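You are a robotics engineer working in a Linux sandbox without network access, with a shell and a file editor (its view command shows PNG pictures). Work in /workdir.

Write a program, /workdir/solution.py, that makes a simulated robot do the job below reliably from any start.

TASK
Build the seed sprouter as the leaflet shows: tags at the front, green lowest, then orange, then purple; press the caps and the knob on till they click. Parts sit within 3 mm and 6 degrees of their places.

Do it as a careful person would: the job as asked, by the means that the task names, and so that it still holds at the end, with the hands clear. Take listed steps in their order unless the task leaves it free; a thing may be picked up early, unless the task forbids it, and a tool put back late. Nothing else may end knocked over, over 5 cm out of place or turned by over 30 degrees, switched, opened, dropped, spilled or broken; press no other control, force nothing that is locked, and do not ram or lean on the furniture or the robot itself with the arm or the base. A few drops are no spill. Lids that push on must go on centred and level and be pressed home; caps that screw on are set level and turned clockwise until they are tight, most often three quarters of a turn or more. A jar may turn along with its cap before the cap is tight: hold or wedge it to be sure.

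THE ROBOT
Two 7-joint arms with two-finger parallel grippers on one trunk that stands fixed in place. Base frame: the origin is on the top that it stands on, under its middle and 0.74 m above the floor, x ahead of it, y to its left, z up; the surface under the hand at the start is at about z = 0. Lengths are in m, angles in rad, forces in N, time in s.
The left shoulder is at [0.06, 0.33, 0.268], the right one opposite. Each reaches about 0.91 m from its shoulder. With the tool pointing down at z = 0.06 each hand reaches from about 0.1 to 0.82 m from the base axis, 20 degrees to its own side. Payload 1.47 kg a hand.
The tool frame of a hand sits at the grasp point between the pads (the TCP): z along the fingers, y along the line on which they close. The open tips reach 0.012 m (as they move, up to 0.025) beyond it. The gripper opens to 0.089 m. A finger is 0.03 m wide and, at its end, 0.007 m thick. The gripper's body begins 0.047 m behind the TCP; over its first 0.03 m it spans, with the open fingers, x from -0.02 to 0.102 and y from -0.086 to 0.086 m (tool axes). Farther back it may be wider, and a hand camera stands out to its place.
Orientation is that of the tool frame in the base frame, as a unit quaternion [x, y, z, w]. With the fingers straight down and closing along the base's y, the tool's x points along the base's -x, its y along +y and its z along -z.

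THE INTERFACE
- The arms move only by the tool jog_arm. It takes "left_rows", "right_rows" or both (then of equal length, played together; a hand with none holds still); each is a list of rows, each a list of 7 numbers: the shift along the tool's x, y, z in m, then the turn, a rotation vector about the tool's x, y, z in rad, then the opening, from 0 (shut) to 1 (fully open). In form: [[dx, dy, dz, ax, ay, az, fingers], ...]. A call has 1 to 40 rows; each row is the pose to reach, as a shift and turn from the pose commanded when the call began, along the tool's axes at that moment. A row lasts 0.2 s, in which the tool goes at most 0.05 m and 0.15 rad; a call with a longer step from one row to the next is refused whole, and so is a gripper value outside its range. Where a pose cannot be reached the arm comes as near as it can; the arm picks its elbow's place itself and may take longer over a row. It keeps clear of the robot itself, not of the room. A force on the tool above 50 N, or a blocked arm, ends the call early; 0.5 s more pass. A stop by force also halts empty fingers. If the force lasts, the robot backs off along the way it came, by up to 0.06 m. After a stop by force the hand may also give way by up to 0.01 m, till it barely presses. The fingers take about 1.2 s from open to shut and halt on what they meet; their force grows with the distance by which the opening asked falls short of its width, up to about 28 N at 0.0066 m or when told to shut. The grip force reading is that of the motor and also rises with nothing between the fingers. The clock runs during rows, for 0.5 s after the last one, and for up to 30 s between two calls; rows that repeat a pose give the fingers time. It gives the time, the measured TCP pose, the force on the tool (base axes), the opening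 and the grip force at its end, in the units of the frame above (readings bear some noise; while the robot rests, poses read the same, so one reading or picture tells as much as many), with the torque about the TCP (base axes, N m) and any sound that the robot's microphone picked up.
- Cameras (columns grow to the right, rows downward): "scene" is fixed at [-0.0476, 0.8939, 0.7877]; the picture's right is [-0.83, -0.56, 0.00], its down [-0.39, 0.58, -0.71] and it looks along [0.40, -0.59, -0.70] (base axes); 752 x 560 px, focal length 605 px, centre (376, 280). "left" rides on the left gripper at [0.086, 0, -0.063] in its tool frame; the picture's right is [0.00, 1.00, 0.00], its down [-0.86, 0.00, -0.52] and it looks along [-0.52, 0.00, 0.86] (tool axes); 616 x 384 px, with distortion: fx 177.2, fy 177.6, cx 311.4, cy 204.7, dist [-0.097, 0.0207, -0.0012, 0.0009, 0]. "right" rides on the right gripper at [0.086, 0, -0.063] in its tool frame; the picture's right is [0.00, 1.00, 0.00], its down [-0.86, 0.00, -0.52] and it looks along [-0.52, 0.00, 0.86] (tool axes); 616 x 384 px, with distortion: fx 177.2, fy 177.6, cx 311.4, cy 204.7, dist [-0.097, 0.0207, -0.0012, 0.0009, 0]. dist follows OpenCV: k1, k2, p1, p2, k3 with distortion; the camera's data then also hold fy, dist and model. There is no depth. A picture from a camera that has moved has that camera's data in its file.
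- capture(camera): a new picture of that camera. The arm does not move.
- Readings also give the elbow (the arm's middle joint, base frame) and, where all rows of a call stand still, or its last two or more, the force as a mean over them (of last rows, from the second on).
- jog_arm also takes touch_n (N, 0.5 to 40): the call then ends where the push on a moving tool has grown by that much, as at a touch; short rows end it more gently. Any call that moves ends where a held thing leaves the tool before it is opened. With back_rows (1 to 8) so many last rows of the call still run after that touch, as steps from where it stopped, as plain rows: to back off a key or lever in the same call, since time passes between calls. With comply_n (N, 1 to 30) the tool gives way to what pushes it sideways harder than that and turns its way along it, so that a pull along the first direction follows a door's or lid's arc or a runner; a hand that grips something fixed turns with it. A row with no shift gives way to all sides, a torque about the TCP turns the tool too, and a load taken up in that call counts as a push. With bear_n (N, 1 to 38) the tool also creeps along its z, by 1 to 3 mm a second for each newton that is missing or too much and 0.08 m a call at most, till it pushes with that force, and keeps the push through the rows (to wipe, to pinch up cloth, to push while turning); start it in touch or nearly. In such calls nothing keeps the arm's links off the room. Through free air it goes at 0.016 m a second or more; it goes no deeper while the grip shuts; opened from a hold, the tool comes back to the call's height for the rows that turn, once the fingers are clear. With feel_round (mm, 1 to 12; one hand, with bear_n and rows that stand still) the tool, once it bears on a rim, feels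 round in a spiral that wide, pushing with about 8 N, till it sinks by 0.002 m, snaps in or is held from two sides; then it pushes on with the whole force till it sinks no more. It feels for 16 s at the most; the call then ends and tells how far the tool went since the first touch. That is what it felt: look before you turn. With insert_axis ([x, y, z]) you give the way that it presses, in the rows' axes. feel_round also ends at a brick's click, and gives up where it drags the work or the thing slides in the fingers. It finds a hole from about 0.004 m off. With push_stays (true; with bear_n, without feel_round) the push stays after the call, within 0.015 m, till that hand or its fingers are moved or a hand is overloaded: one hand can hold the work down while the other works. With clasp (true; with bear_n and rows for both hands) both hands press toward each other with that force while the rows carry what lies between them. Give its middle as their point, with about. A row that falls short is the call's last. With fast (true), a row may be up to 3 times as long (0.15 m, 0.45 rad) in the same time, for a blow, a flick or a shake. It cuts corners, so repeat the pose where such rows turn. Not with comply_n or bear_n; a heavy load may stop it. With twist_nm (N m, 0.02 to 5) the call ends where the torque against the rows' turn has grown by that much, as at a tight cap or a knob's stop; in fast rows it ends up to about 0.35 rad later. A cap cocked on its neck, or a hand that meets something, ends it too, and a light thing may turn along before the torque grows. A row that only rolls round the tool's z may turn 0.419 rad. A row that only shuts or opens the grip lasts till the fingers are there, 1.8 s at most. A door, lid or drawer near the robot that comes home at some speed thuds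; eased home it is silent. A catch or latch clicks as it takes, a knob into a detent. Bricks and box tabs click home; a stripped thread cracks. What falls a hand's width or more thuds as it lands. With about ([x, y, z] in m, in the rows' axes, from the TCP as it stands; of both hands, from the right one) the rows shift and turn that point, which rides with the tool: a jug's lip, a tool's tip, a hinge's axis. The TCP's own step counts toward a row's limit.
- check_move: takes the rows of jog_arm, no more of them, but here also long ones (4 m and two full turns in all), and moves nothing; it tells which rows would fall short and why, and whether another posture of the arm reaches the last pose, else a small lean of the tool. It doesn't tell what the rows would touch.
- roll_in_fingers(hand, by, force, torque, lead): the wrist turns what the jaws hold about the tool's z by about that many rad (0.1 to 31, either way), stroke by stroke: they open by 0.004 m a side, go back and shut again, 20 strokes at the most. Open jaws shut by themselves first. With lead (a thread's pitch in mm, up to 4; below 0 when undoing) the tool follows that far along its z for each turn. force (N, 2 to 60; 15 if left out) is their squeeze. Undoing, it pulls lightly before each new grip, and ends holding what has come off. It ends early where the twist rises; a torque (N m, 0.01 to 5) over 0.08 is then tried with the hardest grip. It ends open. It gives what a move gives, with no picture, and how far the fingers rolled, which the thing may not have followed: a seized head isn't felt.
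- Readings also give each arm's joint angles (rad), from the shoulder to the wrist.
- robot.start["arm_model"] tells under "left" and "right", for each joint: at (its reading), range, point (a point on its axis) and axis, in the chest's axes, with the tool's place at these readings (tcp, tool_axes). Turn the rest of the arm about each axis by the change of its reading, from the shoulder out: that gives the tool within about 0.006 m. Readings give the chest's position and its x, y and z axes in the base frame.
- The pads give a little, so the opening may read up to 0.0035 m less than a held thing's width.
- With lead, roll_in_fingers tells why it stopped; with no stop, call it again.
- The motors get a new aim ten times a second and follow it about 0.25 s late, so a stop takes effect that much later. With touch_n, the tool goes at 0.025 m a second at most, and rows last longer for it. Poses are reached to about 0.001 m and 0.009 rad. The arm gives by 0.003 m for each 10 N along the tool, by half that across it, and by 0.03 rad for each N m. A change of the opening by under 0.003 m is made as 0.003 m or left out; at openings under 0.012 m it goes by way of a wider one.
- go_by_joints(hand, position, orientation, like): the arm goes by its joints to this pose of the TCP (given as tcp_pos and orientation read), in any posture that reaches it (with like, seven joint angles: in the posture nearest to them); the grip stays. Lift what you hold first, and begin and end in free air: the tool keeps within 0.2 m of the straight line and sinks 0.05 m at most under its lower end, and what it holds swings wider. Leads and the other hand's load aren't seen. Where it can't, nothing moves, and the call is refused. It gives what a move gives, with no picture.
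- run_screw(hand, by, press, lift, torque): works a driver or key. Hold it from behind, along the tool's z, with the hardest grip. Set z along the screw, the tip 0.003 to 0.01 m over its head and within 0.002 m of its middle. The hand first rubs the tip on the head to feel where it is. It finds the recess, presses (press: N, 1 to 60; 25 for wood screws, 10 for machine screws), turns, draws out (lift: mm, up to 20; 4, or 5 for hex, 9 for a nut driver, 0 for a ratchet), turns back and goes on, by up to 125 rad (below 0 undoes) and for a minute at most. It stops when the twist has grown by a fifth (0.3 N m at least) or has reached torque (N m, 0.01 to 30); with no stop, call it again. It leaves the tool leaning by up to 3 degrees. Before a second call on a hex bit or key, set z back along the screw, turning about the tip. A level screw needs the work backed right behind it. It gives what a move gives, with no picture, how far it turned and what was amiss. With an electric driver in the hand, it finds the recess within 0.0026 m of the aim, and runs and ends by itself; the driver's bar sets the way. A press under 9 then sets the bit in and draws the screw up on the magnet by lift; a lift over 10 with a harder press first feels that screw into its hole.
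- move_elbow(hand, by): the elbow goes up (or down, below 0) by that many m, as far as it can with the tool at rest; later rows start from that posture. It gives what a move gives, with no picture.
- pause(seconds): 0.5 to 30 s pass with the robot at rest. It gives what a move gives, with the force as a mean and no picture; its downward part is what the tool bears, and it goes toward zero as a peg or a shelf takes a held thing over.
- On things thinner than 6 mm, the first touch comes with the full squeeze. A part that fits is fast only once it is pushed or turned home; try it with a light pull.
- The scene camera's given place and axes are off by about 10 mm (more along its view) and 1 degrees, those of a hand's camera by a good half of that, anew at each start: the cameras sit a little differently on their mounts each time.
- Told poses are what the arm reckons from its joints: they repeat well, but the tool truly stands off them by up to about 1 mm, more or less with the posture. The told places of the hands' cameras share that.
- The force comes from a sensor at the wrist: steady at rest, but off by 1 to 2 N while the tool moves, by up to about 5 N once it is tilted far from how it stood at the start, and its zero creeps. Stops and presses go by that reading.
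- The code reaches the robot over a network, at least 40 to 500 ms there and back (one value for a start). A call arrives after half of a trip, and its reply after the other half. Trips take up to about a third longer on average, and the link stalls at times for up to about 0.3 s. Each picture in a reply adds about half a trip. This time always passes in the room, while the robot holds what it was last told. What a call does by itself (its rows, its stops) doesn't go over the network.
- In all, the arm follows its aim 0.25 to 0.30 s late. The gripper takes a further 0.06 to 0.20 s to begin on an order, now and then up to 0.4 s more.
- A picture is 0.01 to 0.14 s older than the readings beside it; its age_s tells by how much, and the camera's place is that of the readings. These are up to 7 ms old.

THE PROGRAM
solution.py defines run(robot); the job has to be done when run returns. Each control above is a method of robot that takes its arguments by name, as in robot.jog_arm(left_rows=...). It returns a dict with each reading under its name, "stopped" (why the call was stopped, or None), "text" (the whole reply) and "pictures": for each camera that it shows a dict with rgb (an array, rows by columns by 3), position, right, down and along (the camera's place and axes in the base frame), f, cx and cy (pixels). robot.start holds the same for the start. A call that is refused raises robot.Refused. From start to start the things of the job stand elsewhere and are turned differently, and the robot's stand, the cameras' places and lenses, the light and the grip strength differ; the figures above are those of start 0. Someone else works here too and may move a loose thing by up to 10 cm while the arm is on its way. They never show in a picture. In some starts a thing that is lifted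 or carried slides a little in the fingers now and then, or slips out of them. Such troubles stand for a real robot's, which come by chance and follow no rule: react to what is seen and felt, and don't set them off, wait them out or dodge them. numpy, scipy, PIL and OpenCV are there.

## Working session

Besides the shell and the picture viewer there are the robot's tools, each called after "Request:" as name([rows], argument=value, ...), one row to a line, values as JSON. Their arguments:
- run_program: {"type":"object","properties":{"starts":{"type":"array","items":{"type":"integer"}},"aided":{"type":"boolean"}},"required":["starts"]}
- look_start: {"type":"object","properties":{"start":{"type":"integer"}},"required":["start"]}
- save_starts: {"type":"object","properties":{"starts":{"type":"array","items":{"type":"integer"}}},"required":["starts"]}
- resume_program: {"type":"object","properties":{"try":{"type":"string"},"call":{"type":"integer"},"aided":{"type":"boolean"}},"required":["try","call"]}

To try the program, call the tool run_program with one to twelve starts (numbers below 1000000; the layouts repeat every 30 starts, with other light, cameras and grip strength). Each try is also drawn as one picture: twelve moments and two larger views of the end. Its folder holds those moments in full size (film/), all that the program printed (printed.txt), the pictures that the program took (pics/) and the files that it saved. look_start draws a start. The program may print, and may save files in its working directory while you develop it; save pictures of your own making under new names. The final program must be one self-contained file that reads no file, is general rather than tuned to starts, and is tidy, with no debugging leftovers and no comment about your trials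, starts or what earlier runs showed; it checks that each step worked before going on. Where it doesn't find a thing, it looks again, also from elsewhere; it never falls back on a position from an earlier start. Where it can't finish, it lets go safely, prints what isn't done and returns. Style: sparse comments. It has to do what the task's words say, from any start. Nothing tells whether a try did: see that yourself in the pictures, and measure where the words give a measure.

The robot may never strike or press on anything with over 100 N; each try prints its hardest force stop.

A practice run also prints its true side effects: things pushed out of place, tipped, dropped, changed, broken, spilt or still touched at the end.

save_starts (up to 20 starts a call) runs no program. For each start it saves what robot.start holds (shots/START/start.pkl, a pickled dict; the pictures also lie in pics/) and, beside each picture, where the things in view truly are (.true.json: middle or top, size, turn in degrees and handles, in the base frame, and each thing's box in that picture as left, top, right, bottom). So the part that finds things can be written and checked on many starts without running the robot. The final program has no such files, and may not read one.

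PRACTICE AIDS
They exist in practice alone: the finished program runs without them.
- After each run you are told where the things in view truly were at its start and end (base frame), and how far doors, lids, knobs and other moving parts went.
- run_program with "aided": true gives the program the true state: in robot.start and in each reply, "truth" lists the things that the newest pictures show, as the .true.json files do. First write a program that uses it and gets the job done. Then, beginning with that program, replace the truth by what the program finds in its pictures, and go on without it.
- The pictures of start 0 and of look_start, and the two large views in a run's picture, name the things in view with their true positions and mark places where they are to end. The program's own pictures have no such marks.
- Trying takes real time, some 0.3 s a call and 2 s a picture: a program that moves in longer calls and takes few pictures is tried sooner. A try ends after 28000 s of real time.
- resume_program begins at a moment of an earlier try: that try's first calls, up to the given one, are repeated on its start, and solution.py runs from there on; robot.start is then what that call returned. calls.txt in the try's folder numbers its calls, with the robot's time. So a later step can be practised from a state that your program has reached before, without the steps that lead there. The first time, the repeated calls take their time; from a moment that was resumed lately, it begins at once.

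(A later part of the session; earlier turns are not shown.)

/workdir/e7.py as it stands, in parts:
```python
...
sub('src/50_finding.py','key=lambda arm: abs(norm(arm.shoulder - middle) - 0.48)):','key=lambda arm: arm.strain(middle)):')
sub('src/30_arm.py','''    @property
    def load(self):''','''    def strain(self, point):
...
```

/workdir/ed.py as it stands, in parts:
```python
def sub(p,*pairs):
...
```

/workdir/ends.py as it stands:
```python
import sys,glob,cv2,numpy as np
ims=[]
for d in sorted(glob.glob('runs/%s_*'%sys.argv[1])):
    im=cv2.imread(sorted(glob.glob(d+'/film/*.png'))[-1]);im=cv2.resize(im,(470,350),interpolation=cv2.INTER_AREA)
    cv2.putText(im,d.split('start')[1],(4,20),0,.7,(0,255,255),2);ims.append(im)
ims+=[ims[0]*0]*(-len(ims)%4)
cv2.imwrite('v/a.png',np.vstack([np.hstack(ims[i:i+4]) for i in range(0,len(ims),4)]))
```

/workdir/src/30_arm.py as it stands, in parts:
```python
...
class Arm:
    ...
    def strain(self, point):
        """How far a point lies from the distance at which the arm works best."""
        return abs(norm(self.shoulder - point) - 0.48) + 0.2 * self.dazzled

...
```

View /workdir/runs/070_start243/film.png

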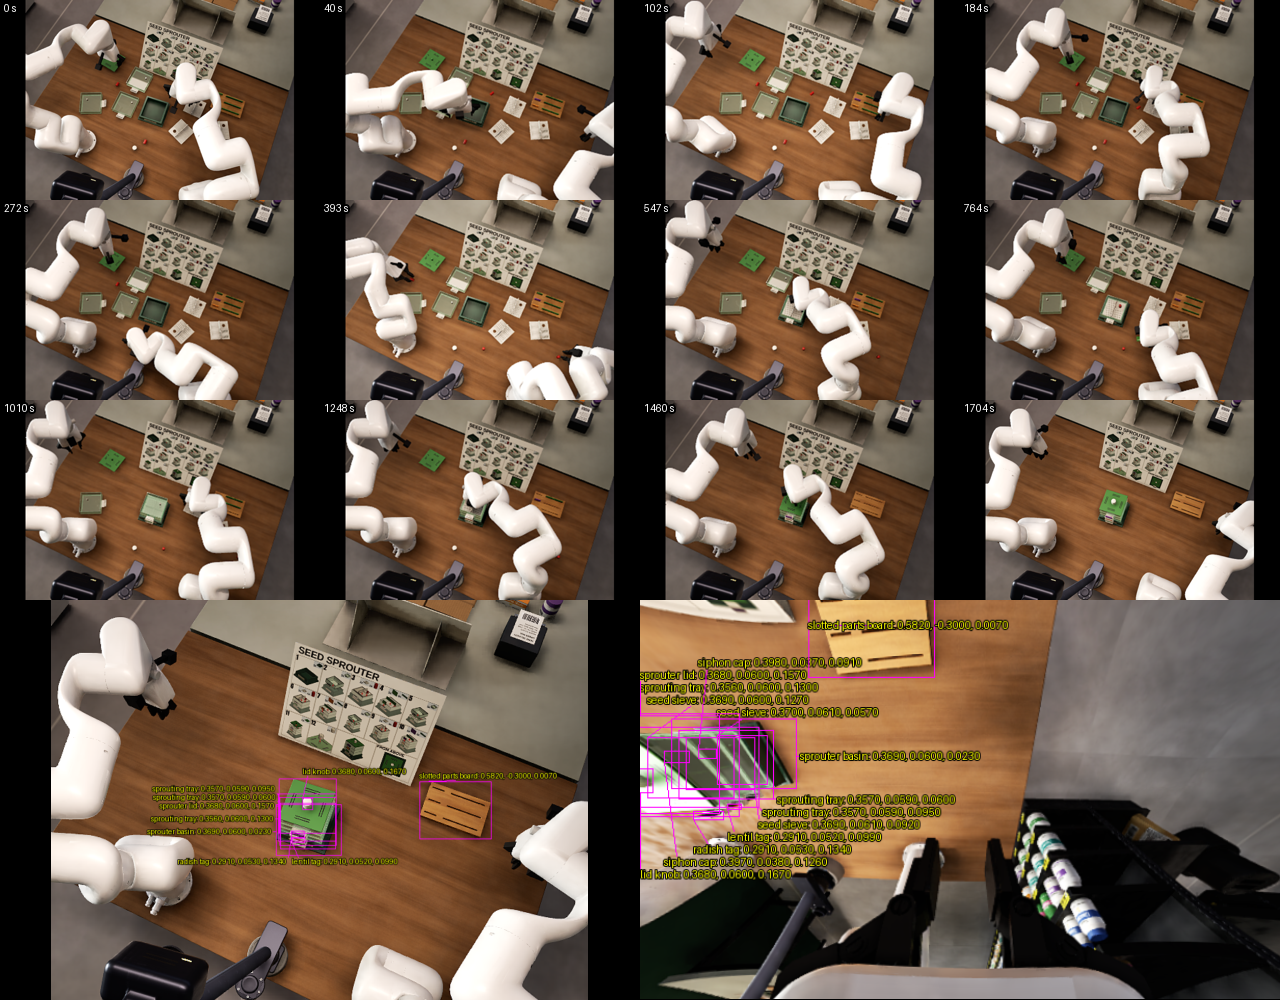

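```bash
cd /workdir && python3 - <<'EOF'
from ed import sub
sub('src/30_arm.py','''        """How far a point lies from the distance at which the arm works best."""''','''        """How ill suited the arm is to look at a point, by its distance and its camera."""''')
EOF
./build.sh && awk 'length>100' solution.py; grep -n "note\|open(\|pickle\|truth" solution.py; diff solution_068.py solution.py; cp solution.py solution_071.py; rm -rf src_071; cp -r src src_071
```

```text
256a257,262
> def overexposed(rgb):
>     """Whether the red of most of the wood in a picture is cut off."""
>     red, green, blue = np.float32(rgb).reshape(-1, 3).T
>     return np.median(np.append(red[(red >= green) & (green > 1.3 * blue + 2)], 0)) > 250
> 
> 
283a290,301
> def glare_maps(image):
>     """Colours in an overexposed picture, whose cut-off parts are told apart by what is left."""
>     red, green, blue = image.transpose(2, 0, 1)
>     yellowish, greenish = ramp(green - blue, 30, 48), ramp(green - red, 2, 10)
>     white = ramp(np.ptp(image, axis=2), 48, 30)
>     maps = {"wood": yellowish * (1 - greenish), "green": yellowish * greenish,
>             "pale": white, "white": white,
>             "red": (1 - yellowish) * ramp(red - np.maximum(green, blue), 35, 55)}
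>     return {name: np.where(image.max(2) > 245, maps.get(name, values), values)
>             for name, values in colour_maps(image).items()}
> 
> 
306c324
<         self.colours = colour_maps(self.image)
---
>         self.colours = (glare_maps if arm.dazzled else colour_maps)(self.image)
605c623,625
<         self.gains = white_balance(robot.start["pictures"][side]["rgb"])
---
>         picture = robot.start["pictures"][side]["rgb"]
>         self.dazzled = overexposed(picture)
>         self.gains = 1.0 if self.dazzled else white_balance(picture)
672,673c692,693
<         """How far a point lies from the distance at which the arm works best."""
<         return abs(norm(self.shoulder - point) - 0.48)
---
>         """How ill suited the arm is to look at a point, by its distance and its camera."""
>         return abs(norm(self.shoulder - point) - 0.48) + 0.2 * self.dazzled
1431c1451
<                 cost += 400 * max(5 * MM - room_beside(hand, boxes), 0)
---
>                 cost += 400 * max(5 * MM - room_beside(hand, boxes), 0) + 0.6 * arm.dazzled
```

Request:
run_program(starts=[253,254,255,257,258,259,260,261,262,263,264,265])

```text
start 253: the program did not end by itself; ended at 87 s after 31 calls; force stops 0; side effects: none; picture: runs/071_start253/film.png
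truly, at the start (base frame, m): sprouter basin middle [0.453, 0.151, 0.023], turned -82.0 degrees; sprouting tray middle [0.317, 0.338, 0.021], turned -92.0 degrees; seed sieve middle [0.257, 0.049, 0.014], turned -177.0 degrees; sieve divider middle [0.5, -0.224, 0.017], turned -98.0 degrees; mung tag middle [0.591, -0.148, 0.019], turned -98.0 degrees; sprouting tray middle [0.486, 0.323, 0.021], turned -85.0 degrees; seed sieve middle [0.48, -0.021, 0.014], turned 108.0 degrees; sieve divider middle [0.54, -0.229, 0.017], turned -98.0 degrees; lentil tag middle [0.512, -0.137, 0.019], turned -98.0 degrees; seed sieve middle [0.253, -0.104, 0.014], turned -93.0 degrees; sieve divider middle [0.58, -0.234, 0.017], turned -98.0 degrees; radish tag middle [0.551, -0.143, 0.019], turned -98.0 degrees; sprouting tray middle [0.277, 0.512, 0.021], turned -75.0 degrees; sprouter lid middle [0.547, 0.523, 0.013], turned -7.0 degrees; siphon cap middle [0.314, 0.227, 0.008], turned -143.0 degrees; siphon cap middle [0.292, 0.126, 0.008], turned 5.0 degrees
truly, at the end (base frame, m): sprouter basin middle [0.453, 0.151, 0.023], turned -82.0 degrees; sprouting tray middle [0.317, 0.338, 0.021], turned -92.0 degrees; seed sieve middle [0.257, 0.049, 0.014], turned -177.0 degrees; sieve divider middle [0.5, -0.224, 0.017], turned -98.0 degrees; mung tag middle [0.591, -0.148, 0.019], turned -98.0 degrees; sprouting tray middle [0.486, 0.323, 0.021], turned -85.0 degrees; seed sieve middle [0.48, -0.021, 0.014], turned 108.0 degrees; sieve divider middle [0.54, -0.229, 0.017], turned -98.0 degrees; lentil tag middle [0.512, -0.137, 0.019], turned -98.0 degrees; seed sieve middle [0.253, -0.104, 0.014], turned -93.0 degrees; sieve divider middle [0.58, -0.234, 0.017], turned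 -98.0 degrees; radish tag middle [0.551, -0.143, 0.019], turned -98.0 degrees; sprouting tray middle [0.277, 0.512, 0.021], turned -75.0 degrees; sprouter lid middle [0.547, 0.523, 0.013], turned -7.0 degrees; siphon cap middle [0.314, 0.227, 0.008], turned -143.0 degrees; siphon cap middle [0.292, 0.126, 0.008], turned 5.0 degrees

start 254: the program ran to its end; ended at 1468 s after 651 calls; force stops 0; side effects: none; picture: runs/071_start254/film.png
truly, at the start (base frame, m): sprouter basin middle [0.421, 0.158, 0.023], turned 0.0 degrees; sprouting tray middle [0.272, 0.366, 0.021], turned 5.0 degrees; seed sieve middle [0.311, -0.015, 0.014], turned -98.0 degrees; sieve divider middle [0.433, -0.238, 0.017], turned -87.0 degrees; mung tag middle [0.509, -0.148, 0.019], turned -87.0 degrees; sprouting tray middle [0.451, 0.338, 0.021], turned -77.0 degrees; seed sieve middle [0.453, -0.02, 0.014], turned -100.0 degrees; sieve divider middle [0.473, -0.237, 0.017], turned -87.0 degrees; lentil tag middle [0.43, -0.151, 0.019], turned -87.0 degrees; seed sieve middle [0.309, -0.154, 0.014], turned -106.0 degrees; sieve divider middle [0.513, -0.235, 0.017], turned -87.0 degrees; radish tag middle [0.47, -0.15, 0.019], turned -87.0 degrees; sprouting tray middle [0.244, 0.55, 0.021], turned -15.0 degrees; sprouter lid middle [0.549, 0.567, 0.013], turned 114.0 degrees; siphon cap middle [0.246, 0.218, 0.008], turned 87.0 degrees; siphon cap middle [0.299, 0.11, 0.008], turned 177.0 degrees
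truly, at the end (base frame, m): sprouter basin middle [0.421, 0.158, 0.023], turned 0.0 degrees; sprouting tray middle [0.421, 0.147, 0.095], turned 0.0 degrees; seed sieve middle [0.421, 0.159, 0.092], turned 0.0 degrees; mung tag middle [0.421, 0.081, 0.064], turned 180.0 degrees; sprouting tray middle [0.421, 0.146, 0.06], turned 0.0 degrees; seed sieve middle [0.421, 0.158, 0.057], turned 0.0 degrees; lentil tag middle [0.421, 0.081, 0.099], turned 0.0 degrees; seed sieve middle [0.421, 0.159, 0.127], turned 0.0 degrees; radish tag middle [0.421, 0.081, 0.134], turned -180.0 degrees; sprouting tray middle [0.421, 0.147, 0.13], turned 0.0 degrees; sprouter lid middle [0.422, 0.159, 0.157], turned 180.0 degrees; lid knob middle [0.422, 0.159, 0.167], turned 50.0 degrees; slotted parts board middle [0.471, -0.212, 0.007], turned -87.0 degrees
Setback: the divider does not go in.
Setback: the divider left the fingers.
Setback: the knob left the fingers.
The sprouter is built.

start 255: the program ran to its end; ended at 1530 s after 656 calls; force stops 0; side effects: none; picture: runs/071_start255/film.png
truly, at the start (base frame, m): sprouter basin middle [0.405, -0.256, 0.023], turned 173.0 degrees; sprouting tray middle [0.279, -0.076, 0.021], turned 86.0 degrees; seed sieve middle [0.322, -0.424, 0.014], turned 74.0 degrees; sieve divider middle [0.425, -0.62, 0.017], turned -90.0 degrees; mung tag middle [0.505, -0.533, 0.019], turned -90.0 degrees; sprouting tray middle [0.45, -0.067, 0.021], turned -86.0 degrees; seed sieve middle [0.67, -0.583, 0.014], turned 72.0 degrees; sieve divider middle [0.465, -0.62, 0.017], turned -90.0 degrees; lentil tag middle [0.425, -0.533, 0.019], turned -90.0 degrees; seed sieve middle [0.279, -0.577, 0.014],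 turned -93.0 degrees; sieve divider middle [0.505, -0.62, 0.017], turned -90.0 degrees; radish tag middle [0.465, -0.533, 0.019], turned -90.0 degrees; sprouting tray middle [0.276, 0.148, 0.021], turned 5.0 degrees; sprouter lid middle [0.531, 0.123, 0.013], turned -177.0 degrees; siphon cap middle [0.29, -0.314, 0.008], turned -29.0 degrees; siphon cap middle [0.382, 0.118, 0.008], turned -121.0 degrees
truly, at the end (base frame, m): sprouter basin middle [0.405, -0.255, 0.023], turned 173.0 degrees; sprouting tray middle [0.407, -0.243, 0.095], turned 173.0 degrees; seed sieve middle [0.404, -0.256, 0.057], turned 173.0 degrees; sieve divider middle [0.404, -0.256, 0.06], turned -7.0 degrees; mung tag middle [0.414, -0.178, 0.064], turned -7.0 degrees; sprouting tray middle [0.407, -0.243, 0.06], turned 173.0 degrees; seed sieve middle [0.407, -0.255, 0.127], turned 173.0 degrees; sieve divider middle [0.406, -0.255, 0.095], turned -7.0 degrees; lentil tag middle [0.415, -0.179, 0.099], turned 173.0 degrees; seed sieve middle [0.406, -0.255, 0.092], turned 173.0 degrees; radish tag middle [0.415, -0.178, 0.134], turned -7.0 degrees; sprouting tray middle [0.407, -0.243, 0.13], turned 173.0 degrees; sprouter lid middle [0.406, -0.255, 0.157], turned 83.0 degrees; lid knob middle [0.406, -0.255, 0.167], turned 30.0 degrees; slotted parts board middle [0.464, -0.595, 0.007], turned -90.0 degrees
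Setback: the lid left the fingers.
Setback: the lid does not go in.
The sprouter is built.

start 257: the program ran to its end; ended at 1281 s after 561 calls; force stops 0; side effects: none; picture: runs/071_start257/film.png
truly, at the start (base frame, m): sprouter basin middle [0.431, -0.254, 0.023], turned 24.0 degrees; sprouting tray middle [0.298, -0.061, 0.021], turned -89.0 degrees; seed sieve middle [0.262, -0.422, 0.014], turned 98.0 degrees; sieve divider middle [0.478, -0.628, 0.017], turned -69.0 degrees; mung tag middle [0.521, -0.518, 0.019], turned -69.0 degrees; sprouting tray middle [0.47, -0.05, 0.021], turned -96.0 degrees; seed sieve middle [0.476, -0.418, 0.014], turned -91.0 degrees; sieve divider middle [0.515, -0.613, 0.017], turned -69.0 degrees; lentil tag middle [0.446, -0.547, 0.019], turned -69.0 degrees; seed sieve middle [0.229, -0.568, 0.014], turned -108.0 degrees; sieve divider middle [0.552, -0.599, 0.017], turned -69.0 degrees; radish tag middle [0.484, -0.532, 0.019], turned -69.0 degrees; sprouting tray middle [0.198, 0.121, 0.021], turned -42.0 degrees; sprouter lid middle [0.51, 0.139, 0.013], turned 13.0 degrees; siphon cap middle [0.35, -0.383, 0.008], turned -70.0 degrees; siphon cap middle [0.23, -0.268, 0.008], turned 137.0 degrees
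truly, at the end (base frame, m): sprouter basin middle [0.432, -0.254, 0.023], turned 24.0 degrees; sprouting tray middle [0.438, -0.265, 0.095], turned 24.0 degrees; seed sieve middle [0.433, -0.254, 0.092], turned 24.0 degrees; mung tag middle [0.464, -0.325, 0.064], turned 24.0 degrees; sprouting tray middle [0.437, -0.265, 0.06], turned 24.0 degrees; seed sieve middle [0.432, -0.254, 0.057], turned 24.0 degrees; lentil tag middle [0.464, -0.325, 0.099], turned 24.0 degrees; seed sieve middle [0.432, -0.254, 0.127], turned 24.0 degrees; radish tag middle [0.464, -0.325, 0.134], turned 24.0 degrees; sprouting tray middle [0.437, -0.265, 0.13], turned 24.0 degrees; sprouter lid middle [0.432, -0.254, 0.157], turned 24.0 degrees; siphon cap middle [0.445, -0.22, 0.126], turned -44.0 degrees; lid knob middle [0.432, -0.254, 0.167], turned -168.0 degrees; slotted parts board middle [0.506, -0.59, 0.007], turned -69.0 degrees
The sprouter is built.

start 258: the program ran to its end; ended at 1199 s after 571 calls; force stops 0; side effects: none; picture: runs/071_start258/film.png
truly, at the start (base frame, m): sprouter basin middle [0.322, -0.048, 0.023], turned -7.0 degrees; sprouting tray middle [0.22, 0.191, 0.021], turned 90.0 degrees; seed sieve middle [0.104, -0.15, 0.014], turned 27.0 degrees; sieve divider middle [0.401, -0.457, 0.017], turned -67.0 degrees; mung tag middle [0.441, -0.346, 0.019], turned -67.0 degrees; sprouting tray middle [0.388, 0.125, 0.021], turned -90.0 degrees; seed sieve middle [0.374, -0.206, 0.014], turned -99.0 degrees; sieve divider middle [0.438, -0.442, 0.017], turned -67.0 degrees; lentil tag middle [0.367, -0.377, 0.019], turned -67.0 degrees; seed sieve middle [0.233, -0.367, 0.014], turned -97.0 degrees; sieve divider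 middle [0.474, -0.426, 0.017], turned -67.0 degrees; radish tag middle [0.404, -0.361, 0.019], turned -67.0 degrees; sprouting tray middle [0.273, 0.357, 0.021], turned -48.0 degrees; sprouter lid middle [0.554, 0.272, 0.013], turned 93.0 degrees; siphon cap middle [0.261, -0.265, 0.008], turned -90.0 degrees; siphon cap middle [0.158, 0.06, 0.008], turned 5.0 degrees
truly, at the end (base frame, m): sprouter basin middle [0.322, -0.048, 0.023], turned -7.0 degrees; sprouting tray middle [0.321, -0.061, 0.095], turned -7.0 degrees; seed sieve middle [0.322, -0.048, 0.092], turned -7.0 degrees; mung tag middle [0.312, -0.125, 0.064], turned -7.0 degrees; sprouting tray middle [0.321, -0.061, 0.06], turned -7.0 degrees; seed sieve middle [0.322, -0.049, 0.057], turned -7.0 degrees; lentil tag middle [0.313, -0.126, 0.099], turned -7.0 degrees; seed sieve middle [0.321, -0.049, 0.127], turned -7.0 degrees; radish tag middle [0.312, -0.126, 0.134], turned -7.0 degrees; sprouting tray middle [0.32, -0.061, 0.13], turned -7.0 degrees; sprouter lid middle [0.321, -0.048, 0.157], turned 83.0 degrees; lid knob middle [0.321, -0.048, 0.167], turned 121.0 degrees; slotted parts board middle [0.426, -0.419, 0.007], turned -68.0 degrees
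The sprouter is built.

start 259: the program ran to its end; ended at 1228 s after 548 calls; force stops 0; side effects: none; picture: runs/071_start259/film.png
truly, at the start (base frame, m): sprouter basin middle [0.388, 0.095, 0.023], turned -49.0 degrees; sprouting tray middle [0.323, 0.276, 0.021], turned 138.0 degrees; seed sieve middle [0.229, 0.033, 0.014], turned -127.0 degrees; sieve divider middle [0.142, -0.216, 0.017], turned -126.0 degrees; mung tag middle [0.258, -0.193, 0.019], turned -126.0 degrees; sprouting tray middle [0.543, 0.164, 0.021], turned -138.0 degrees; seed sieve middle [0.294, -0.088, 0.014], turned -128.0 degrees; sieve divider middle [0.174, -0.24, 0.017], turned -126.0 degrees; lentil tag middle [0.193, -0.146, 0.019], turned -126.0 degrees; seed sieve middle [0.089, 0.094, 0.014], turned -154.0 degrees; sieve divider middle [0.206, -0.263, 0.017], turned -126.0 degrees; radish tag middle [0.225, -0.169, 0.019], turned -126.0 degrees; sprouting tray middle [0.466, 0.467, 0.021], turned -63.0 degrees; sprouter lid middle [0.683, 0.439, 0.013], turned -147.0 degrees; siphon cap middle [0.421, -0.049, 0.008], turned -58.0 degrees; siphon cap middle [0.653, 0.189, 0.008], turned 164.0 degrees
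truly, at the end (base frame, m): sprouter basin middle [0.388, 0.095, 0.023], turned -49.0 degrees; sprouting tray middle [0.379, 0.086, 0.095], turned -49.0 degrees; seed sieve middle [0.388, 0.095, 0.057], turned -49.0 degrees; mung tag middle [0.329, 0.043, 0.064], turned 131.0 degrees; sprouting tray middle [0.379, 0.086, 0.06], turned -49.0 degrees; seed sieve middle [0.388, 0.094, 0.092], turned -49.0 degrees; sieve divider middle [0.388, 0.093, 0.095], turned 131.0 degrees; lentil tag middle [0.329, 0.043, 0.099], turned 131.0 degrees; seed sieve middle [0.389, 0.094, 0.127], turned -49.0 degrees; sieve divider middle [0.389, 0.094, 0.13], turned 131.0 degrees; radish tag middle [0.33, 0.042, 0.134], turned 131.0 degrees; sprouting tray middle [0.379, 0.086, 0.13], turned -49.0 degrees; sprouter lid middle [0.389, 0.094, 0.157], turned 131.0 degrees; siphon cap middle [0.425, 0.091, 0.126], turned 75.0 degrees; siphon cap middle [0.425, 0.091, 0.091], turned -161.0 degrees; lid knob middle [0.389, 0.094, 0.167], turned 137.0 degrees
The sprouter is built.

start 260: the program ran to its end; ended at 1382 s after 587 calls; force stops 0; side effects: none; picture: runs/071_start260/film.png
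truly, at the start (base frame, m): sprouter basin middle [0.41, -0.05, 0.023], turned -90.0 degrees; sprouting tray middle [0.236, 0.116, 0.021], turned -109.0 degrees; seed sieve middle [0.162, -0.186, 0.014], turned -61.0 degrees; sieve divider middle [0.52, -0.438, 0.017], turned -88.0 degrees; mung tag middle [0.596, -0.348, 0.019], turned -88.0 degrees; sprouting tray middle [0.489, 0.121, 0.021], turned -89.0 degrees; seed sieve middle [0.506, -0.197, 0.014], turned -93.0 degrees; sieve divider middle [0.559, -0.436, 0.017], turned -88.0 degrees; lentil tag middle [0.516, -0.351, 0.019], turned -88.0 degrees; seed sieve middle [0.312, -0.311, 0.014], turned -75.0 degrees; sieve divider middle [0.599, -0.435, 0.017], turned -88.0 degrees; radish tag middle [0.556, -0.349, 0.019], turned -88.0 degrees; sprouting tray middle [0.347, 0.337, 0.021], turned -20.0 degrees; sprouter lid middle [0.511, 0.27, 0.013], turned 93.0 degrees; siphon cap middle [0.284, -0.034, 0.008], turned 117.0 degrees; siphon cap middle [0.331, -0.155, 0.008], turned -142.0 degrees
truly, at the end (base frame, m): sprouter basin middle [0.41, -0.05, 0.023], turned -90.0 degrees; sprouting tray middle [0.398, -0.049, 0.095], turned -90.0 degrees; seed sieve middle [0.41, -0.049, 0.127], turned -90.0 degrees; sieve divider middle [0.41, -0.049, 0.06], turned -90.0 degrees; mung tag middle [0.332, -0.049, 0.064], turned -90.0 degrees; sprouting tray middle [0.397, -0.05, 0.06], turned -90.0 degrees; seed sieve middle [0.41, -0.049, 0.057], turned -90.0 degrees; sieve divider middle [0.411, -0.049, 0.095], turned -90.0 degrees; lentil tag middle [0.332, -0.049, 0.099], turned -90.0 degrees; seed sieve middle [0.411, -0.05, 0.092], turned -90.0 degrees; sieve divider middle [0.411, -0.05, 0.13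], turned -91.0 degrees; radish tag middle [0.332, -0.049, 0.134], turned -90.0 degrees; sprouting tray middle [0.398, -0.049, 0.13], turned -90.0 degrees; sprouter lid middle [0.41, -0.05, 0.157], turned 90.0 degrees; siphon cap middle [0.436, -0.076, 0.056], turned 100.0 degrees; siphon cap middle [0.436, -0.076, 0.091], turned -166.0 degrees
Setback: the cap is not where it was.
Setback: the lid left the fingers.
The sprouter is built.

start 261: the program ran to its end; ended at 1776 s after 764 calls; force stops 0; side effects: none; picture: runs/071_start261/film.png
truly, at the start (base frame, m): sprouter basin middle [0.367, 0.143, 0.023], turned -91.0 degrees; sprouting tray middle [0.327, 0.296, 0.021], turned -88.0 degrees; seed sieve middle [0.197, 0.107, 0.014], turned -58.0 degrees; sieve divider middle [0.457, -0.274, 0.017], turned -75.0 degrees; mung tag middle [0.511, -0.169, 0.019], turned -75.0 degrees; sprouting tray middle [0.507, 0.352, 0.021], turned -4.0 degrees; seed sieve middle [0.5, -0.038, 0.014], turned -166.0 degrees; sieve divider middle [0.495, -0.263, 0.017], turned -75.0 degrees; lentil tag middle [0.434, -0.19, 0.019], turned -75.0 degrees; seed sieve middle [0.302, -0.089, 0.014], turned -83.0 degrees; sieve divider middle [0.534, -0.253, 0.017], turned -75.0 degrees; radish tag middle [0.472, -0.179, 0.019], turned -75.0 degrees; sprouting tray middle [0.266, 0.5, 0.021], turned -66.0 degrees; sprouter lid middle [0.486, 0.55, 0.013], turned 165.0 degrees; siphon cap middle [0.273, -0.003, 0.008], turned -167.0 degrees; siphon cap middle [0.149, 0.308, 0.008], turned 89.0 degrees
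truly, at the end (base frame, m): sprouter basin middle [0.367, 0.143, 0.023], turned -91.0 degrees; sprouting tray middle [0.355, 0.143, 0.06], turned -91.0 degrees; seed sieve middle [0.368, 0.143, 0.057], turned -91.0 degrees; mung tag middle [0.29, 0.145, 0.064], turned 89.0 degrees; sprouting tray middle [0.355, 0.143, 0.095], turned -91.0 degrees; seed sieve middle [0.367, 0.143, 0.092], turned -91.0 degrees; lentil tag middle [0.29, 0.145, 0.099], turned -91.0 degrees; seed sieve middle [0.368, 0.142, 0.127], turned -91.0 degrees; sieve divider middle [0.368, 0.142, 0.13], turned 89.0 degrees; radish tag middle [0.29, 0.144, 0.134], turned 89.0 degrees; sprouting tray middle [0.355, 0.143, 0.13], turned -91.0 degrees; sprouter lid middle [0.368, 0.142, 0.157], turned 89.0 degrees; siphon cap middle [0.393, 0.116, 0.091], turned 135.0 degrees; siphon cap middle [0.393, 0.116, 0.126], turned -7.0 degrees; lid knob middle [0.368, 0.142, 0.167], turned 159.0 degrees; slotted parts board middle [0.489, -0.239, 0.007], turned -75.0 degrees
Setback: no way to take the cap.
Setback: no way to take the cap.
Setback: no way to take the cap.
Setback: the tray left the fingers.
Setback: the cap left the fingers.
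Setback: the cap left the fingers.
The sprouter is built.

start 262: the program ran to its end; ended at 1275 s after 550 calls; force stops 0; side effects: none; picture: runs/071_start262/film.png
truly, at the start (base frame, m): sprouter basin middle [0.389, 0.224, 0.023], turned -91.0 degrees; sprouting tray middle [0.215, 0.34, 0.021], turned -103.0 degrees; seed sieve middle [0.162, 0.093, 0.014], turned -157.0 degrees; sieve divider middle [0.416, -0.131, 0.017], turned -101.0 degrees; mung tag middle [0.51, -0.06, 0.019], turned -101.0 degrees; sprouting tray middle [0.459, 0.473, 0.021], turned -91.0 degrees; seed sieve middle [0.338, 0.078, 0.014], turned -94.0 degrees; sieve divider middle [0.455, -0.138, 0.017], turned -101.0 degrees; lentil tag middle [0.432, -0.045, 0.019], turned -101.0 degrees; seed sieve middle [0.303, -0.091, 0.014], turned -122.0 degrees; sieve divider middle [0.494, -0.145, 0.017], turned -101.0 degrees; radish tag middle [0.471, -0.053, 0.019], turned -101.0 degrees; sprouting tray middle [0.167, 0.548, 0.021], turned -124.0 degrees; sprouter lid middle [0.496, 0.657, 0.013], turned -159.0 degrees; siphon cap middle [0.517, 0.35, 0.008], turned -136.0 degrees; siphon cap middle [0.266, 0.227, 0.008], turned -78.0 degrees
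truly, at the end (base frame, m): sprouter basin middle [0.388, 0.225, 0.023], turned -91.0 degrees; sprouting tray middle [0.376, 0.225, 0.06], turned -91.0 degrees; seed sieve middle [0.389, 0.225, 0.092], turned -91.0 degrees; mung tag middle [0.31, 0.225, 0.064], turned -91.0 degrees; sprouting tray middle [0.377, 0.225, 0.095], turned -91.0 degrees; seed sieve middle [0.389, 0.224, 0.057], turned -91.0 degrees; lentil tag middle [0.311, 0.226, 0.099], turned -91.0 degrees; seed sieve middle [0.389, 0.224, 0.127], turned -91.0 degrees; sieve divider middle [0.389, 0.225, 0.13], turned -91.0 degrees; radish tag middle [0.31, 0.225, 0.134], turned -91.0 degrees; sprouting tray middle [0.376, 0.225, 0.13], turned -91.0 degrees; sprouter lid middle [0.388, 0.224, 0.157], turned 179.0 degrees; siphon cap middle [0.414, 0.198, 0.126], turned -71.0 degrees; siphon cap middle [0.415, 0.198, 0.091], turned -147.0 degrees; siphon cap middle [0.414, 0.198, 0.056], turned 157.0 degrees; lid knob middle [0.388, 0.224, 0.167], turned -177.0 degrees
The sprouter is built.

start 263: the program ran to its end; ended at 1218 s after 546 calls; force stops 0; side effects: none; picture: runs/071_start263/film.png
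truly, at the start (base frame, m): sprouter basin middle [0.382, 0.112, 0.023], turned -128.0 degrees; sprouting tray middle [0.33, 0.414, 0.021], turned -161.0 degrees; seed sieve middle [0.196, 0.01, 0.014], turned 46.0 degrees; sieve divider middle [0.152, -0.23, 0.017], turned -141.0 degrees; mung tag middle [0.27, -0.239, 0.019], turned -141.0 degrees; sprouting tray middle [0.586, 0.188, 0.021], turned -121.0 degrees; seed sieve middle [0.327, -0.1, 0.014], turned -135.0 degrees; sieve divider middle [0.177, -0.262, 0.017], turned -141.0 degrees; lentil tag middle [0.22, -0.176, 0.019], turned -141.0 degrees; seed sieve middle [0.067, -0.135, 0.014], turned -18.0 degrees; sieve divider middle [0.202, -0.293, 0.017], turned -141.0 degrees; radish tag middle [0.245, -0.207, 0.019], turned -141.0 degrees; sprouting tray middle [0.484, 0.531, 0.021], turned 38.0 degrees; sprouter lid middle [0.706, 0.384, 0.013], turned 162.0 degrees; siphon cap middle [0.51, 0.071, 0.008], turned -11.0 degrees; siphon cap middle [0.538, 0.339, 0.008], turned 121.0 degrees
truly, at the end (base frame, m): sprouter basin middle [0.382, 0.112, 0.023], turned -128.0 degrees; sprouting tray middle [0.372, 0.12, 0.095], turned -128.0 degrees; seed sieve middle [0.382, 0.112, 0.057], turned -128.0 degrees; mung tag middle [0.32, 0.16, 0.064], turned -128.0 degrees; sprouting tray middle [0.372, 0.12, 0.06], turned -128.0 degrees; seed sieve middle [0.382, 0.112, 0.092], turned -128.0 degrees; sieve divider middle [0.382, 0.112, 0.095], turned -128.0 degrees; seed sieve middle [0.382, 0.113, 0.127], turned -128.0 degrees; sieve divider middle [0.382, 0.113, 0.13], turned -128.0 degrees; radish tag middle [0.32, 0.161, 0.134], turned -128.0 degrees; sprouting tray middle [0.372, 0.12, 0.13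], turned -128.0 degrees; sprouter lid middle [0.381, 0.112, 0.157], turned 52.0 degrees; siphon cap middle [0.386, 0.076, 0.126], turned 157.0 degrees; lid knob middle [0.381, 0.112, 0.167], turned -141.0 degrees; slotted parts board middle [0.197, -0.247, 0.007], turned -141.0 degrees
The sprouter is built.

start 264: the program ran to its end; ended at 1519 s after 619 calls; force stops 0; side effects: none; picture: runs/071_start264/film.png
truly, at the start (base frame, m): sprouter basin middle [0.413, 0.174, 0.023], turned 91.0 degrees; sprouting tray middle [0.312, 0.325, 0.021], turned -90.0 degrees; seed sieve middle [0.311, 0.012, 0.014], turned 170.0 degrees; sieve divider middle [0.427, -0.215, 0.017], turned -107.0 degrees; mung tag middle [0.528, -0.155, 0.019], turned -107.0 degrees; sprouting tray middle [0.527, 0.344, 0.021], turned -106.0 degrees; seed sieve middle [0.464, -0.006, 0.014], turned -155.0 degrees; sieve divider middle [0.465, -0.227, 0.017], turned -107.0 degrees; lentil tag middle [0.451, -0.132, 0.019], turned -107.0 degrees; seed sieve middle [0.262, -0.16, 0.014], turned -102.0 degrees; sieve divider middle [0.503, -0.238, 0.017], turned -107.0 degrees; radish tag middle [0.49, -0.143, 0.019], turned -107.0 degrees; sprouting tray middle [0.304, 0.508, 0.021], turned -118.0 degrees; sprouter lid middle [0.601, 0.559, 0.013], turned -172.0 degrees; siphon cap middle [0.14, 0.237, 0.008], turned 151.0 degrees; siphon cap middle [0.183, 0.135, 0.008], turned -166.0 degrees
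truly, at the end (base frame, m): sprouter basin middle [0.413, 0.174, 0.023], turned 91.0 degrees; sprouting tray middle [0.425, 0.174, 0.06], turned 91.0 degrees; seed sieve middle [0.413, 0.174, 0.092], turned 91.0 degrees; mung tag middle [0.49, 0.176, 0.064], turned -89.0 degrees; sprouting tray middle [0.425, 0.174, 0.095], turned 91.0 degrees; seed sieve middle [0.413, 0.174, 0.057], turned 91.0 degrees; lentil tag middle [0.49, 0.176, 0.099], turned -89.0 degrees; seed sieve middle [0.413, 0.174, 0.127], turned 91.0 degrees; sieve divider middle [0.413, 0.175, 0.13], turned -89.0 degrees; radish tag middle [0.49, 0.176, 0.134], turned -89.0 degrees; sprouting tray middle [0.425, 0.174, 0.13], turned 91.0 degrees; sprouter lid middle [0.412, 0.173, 0.157], turned 1.0 degrees; lid knob middle [0.412, 0.173, 0.167], turned 145.0 degrees; slotted parts board middle [0.472, -0.203, 0.007], turned -107.0 degrees
Setback: the sieve left the fingers.
Setback: the divider left the fingers.
Setback: the lid left the fingers.
The sprouter is built.

start 265: the program ran to its end; ended at 1438 s after 638 calls; force stops 0; side effects: none; picture: runs/071_start265/film.png
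truly, at the start (base frame, m): sprouter basin middle [0.471, 0.157, 0.023], turned 2.0 degrees; sprouting tray middle [0.199, 0.251, 0.021], turned -100.0 degrees; seed sieve middle [0.294, 0.009, 0.014], turned -82.0 degrees; sieve divider middle [0.417, -0.239, 0.017], turned -103.0 degrees; mung tag middle [0.514, -0.172, 0.019], turned -103.0 degrees; sprouting tray middle [0.487, 0.323, 0.021], turned -80.0 degrees; seed sieve middle [0.468, -0.025, 0.014], turned 43.0 degrees; sieve divider middle [0.456, -0.248, 0.017], turned -103.0 degrees; lentil tag middle [0.436, -0.154, 0.019], turned -103.0 degrees; seed sieve middle [0.306, -0.151, 0.014], turned -95.0 degrees; sieve divider middle [0.495, -0.257, 0.017], turned -103.0 degrees; radish tag middle [0.475, -0.163, 0.019], turned -103.0 degrees; sprouting tray middle [0.204, 0.431, 0.021], turned -112.0 degrees; sprouter lid middle [0.522, 0.492, 0.013], turned -28.0 degrees; siphon cap middle [0.345, 0.194, 0.008], turned -11.0 degrees; siphon cap middle [0.304, 0.122, 0.008], turned -79.0 degrees
truly, at the end (base frame, m): sprouter basin middle [0.471, 0.157, 0.023], turned 2.0 degrees; sprouting tray middle [0.471, 0.144, 0.095], turned 2.0 degrees; seed sieve middle [0.471, 0.157, 0.092], turned 2.0 degrees; mung tag middle [0.473, 0.079, 0.064], turned -177.0 degrees; sprouting tray middle [0.471, 0.145, 0.06], turned 2.0 degrees; seed sieve middle [0.47, 0.157, 0.057], turned 2.0 degrees; lentil tag middle [0.473, 0.079, 0.099], turned -178.0 degrees; seed sieve middle [0.47, 0.156, 0.127], turned 3.0 degrees; radish tag middle [0.473, 0.079, 0.134], turned 2.0 degrees; sprouting tray middle [0.471, 0.144, 0.13], turned 2.0 degrees; sprouter lid middle [0.47, 0.156, 0.157], turned 2.0 degrees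; lid knob middle [0.47, 0.156, 0.167], turned -29.0 degrees; slotted parts board middle [0.461, -0.224, 0.007], turned -103.0 degrees
Setback: a tray close by had to be found again.
Setback: the cap left the fingers.
Setback: the divider left the fingers.
Setback: the sieve left the fingers.
The sprouter is built.
```

```bash
cd /workdir; ls -la --time-style=full-iso runs/071_start253 runs/071_start253/pics | head -60; cat runs/071_start253/printed.txt; tail -8 runs/071_start253/calls.txt; for d in runs/071_*; do echo $d $(stat -c %y $d/calls.txt); done; python3 ends.py 071; cmp solution.py solution_071.py
```

```text
runs/071_start253:
total 1776
drwxr-xr-x   4 agent agent    4096 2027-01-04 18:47:56.694413118 +0000 .
drwxr-xr-x 282 agent agent   12288 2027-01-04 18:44:47.002405117 +0000 ..
-rw-r--r--   1 agent agent     561 1970-01-01 00:00:00.000000000 +0000 calls.txt
drwxr-xr-x   2 agent agent    4096 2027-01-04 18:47:56.414413106 +0000 film
-rw-r--r--   1 agent agent 1695331 1970-01-01 00:00:00.000000000 +0000 film.png
drwxr-xr-x   2 agent agent    4096 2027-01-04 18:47:41.148429598 +0000 pics
-rw-r--r--   1 agent agent       0 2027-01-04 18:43:45.974901339 +0000 printed.txt
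-rw-r--r--   1 agent agent   94123 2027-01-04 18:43:45.639640489 +0000 solution.py

runs/071_start253/pics:
total 5124
drwxr-xr-x 2 agent agent   4096 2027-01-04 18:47:41.148429598 +0000 .
drwxr-xr-x 4 agent agent   4096 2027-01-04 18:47:56.694413118 +0000 ..
-rw-r--r-- 1 agent agent    275 1970-01-01 00:00:00.000000000 +0000 000_left.json
-rw-r--r-- 1 agent agent 296682 1970-01-01 00:00:00.000000000 +0000 000_left.png
-rw-r--r-- 1 agent agent    276 1970-01-01 00:00:00.000000000 +0000 000_right.json
-rw-r--r-- 1 agent agent 320612 1970-01-01 00:00:00.000000000 +0000 000_right.png
-rw-r--r-- 1 agent agent    199 1970-01-01 00:00:00.000000000 +0000 000_scene.json
-rw-r--r-- 1 agent agent 657539 1970-01-01 00:00:00.000000000 +0000 000_scene.png
-rw-r--r-- 1 agent agent    276 1970-01-01 00:00:00.000000000 +0000 007_left.json
-rw-r--r-- 1 agent agent 322226 1970-01-01 00:00:00.000000000 +0000 007_left.png
-rw-r--r-- 1 agent agent    279 1970-01-01 00:00:00.000000000 +0000 011_left.json
-rw-r--r-- 1 agent agent 292616 1970-01-01 00:00:00.000000000 +0000 011_left.png
-rw-r--r-- 1 agent agent    276 1970-01-01 00:00:00.000000000 +0000 013_left.json
-rw-r--r-- 1 agent agent 319463 1970-01-01 00:00:00.000000000 +0000 013_left.png
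-rw-r--r-- 1 agent agent    278 1970-01-01 00:00:00.000000000 +0000 017_left.json
-rw-r--r-- 1 agent agent 321027 1970-01-01 00:00:00.000000000 +0000 017_left.png
-rw-r--r-- 1 agent agent    278 1970-01-01 00:00:00.000000000 +0000 020_right.json
-rw-r--r-- 1 agent agent 337300 1970-01-01 00:00:00.000000000 +0000 020_right.png
-rw-r--r-- 1 agent agent    278 1970-01-01 00:00:00.000000000 +0000 022_right.json
-rw-r--r-- 1 agent agent 318898 1970-01-01 00:00:00.000000000 +0000 022_right.png
-rw-r--r-- 1 agent agent    276 1970-01-01 00:00:00.000000000 +0000 025_right.json
-rw-r--r-- 1 agent agent 325146 1970-01-01 00:00:00.000000000 +0000 025_right.png
-rw-r--r-- 1 agent agent    275 1970-01-01 00:00:00.000000000 +0000 030_right.json
-rw-r--r-- 1 agent agent 355232 1970-01-01 00:00:00.000000000 +0000 030_right.png
-rw-r--r-- 1 agent agent    278 1970-01-01 00:00:00.000000000 +0000 033_left.json
-rw-r--r-- 1 agent agent 325122 1970-01-01 00:00:00.000000000 +0000 033_left.png
-rw-r--r-- 1 agent agent    278 1970-01-01 00:00:00.000000000 +0000 035_left.json
-rw-r--r-- 1 agent agent 311989 1970-01-01 00:00:00.000000000 +0000 035_left.png
-rw-r--r-- 1 agent agent    275 1970-01-01 00:00:00.000000000 +0000 038_left.json
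-rw-r--r-- 1 agent agent 329435 1970-01-01 00:00:00.000000000 +0000 038_left.png
-rw-r--r-- 1 agent agent    274 1970-01-01 00:00:00.000000000 +0000 040_left.json
-rw-r--r-- 1 agent agent 311630 1970-01-01 00:00:00.000000000 +0000 040_left.png
24 73.6 s jog_arm
25 73.8 s capture
26 77.9 s jog_arm
27 78.1 s capture
28 82.7 s jog_arm
29 82.8 s capture
30 87.2 s jog_arm
31 87.3 s capture
runs/071_start253 1970-01-01 00:00:00.000000000 +0000
runs/071_start254 1970-01-01 00:00:00.000000000 +0000
runs/071_start255 1970-01-01 00:00:00.000000000 +0000
runs/071_start257 1970-01-01 00:00:00.000000000 +0000
runs/071_start258 1970-01-01 00:00:00.000000000 +0000
runs/071_start259 1970-01-01 00:00:00.000000000 +0000
runs/071_start260 1970-01-01 00:00:00.000000000 +0000
runs/071_start261 1970-01-01 00:00:00.000000000 +0000
runs/071_start262 1970-01-01 00:00:00.000000000 +0000
runs/071_start263 1970-01-01 00:00:00.000000000 +0000
runs/071_start264 1970-01-01 00:00:00.000000000 +0000
runs/071_start265 1970-01-01 00:00:00.000000000 +0000
```

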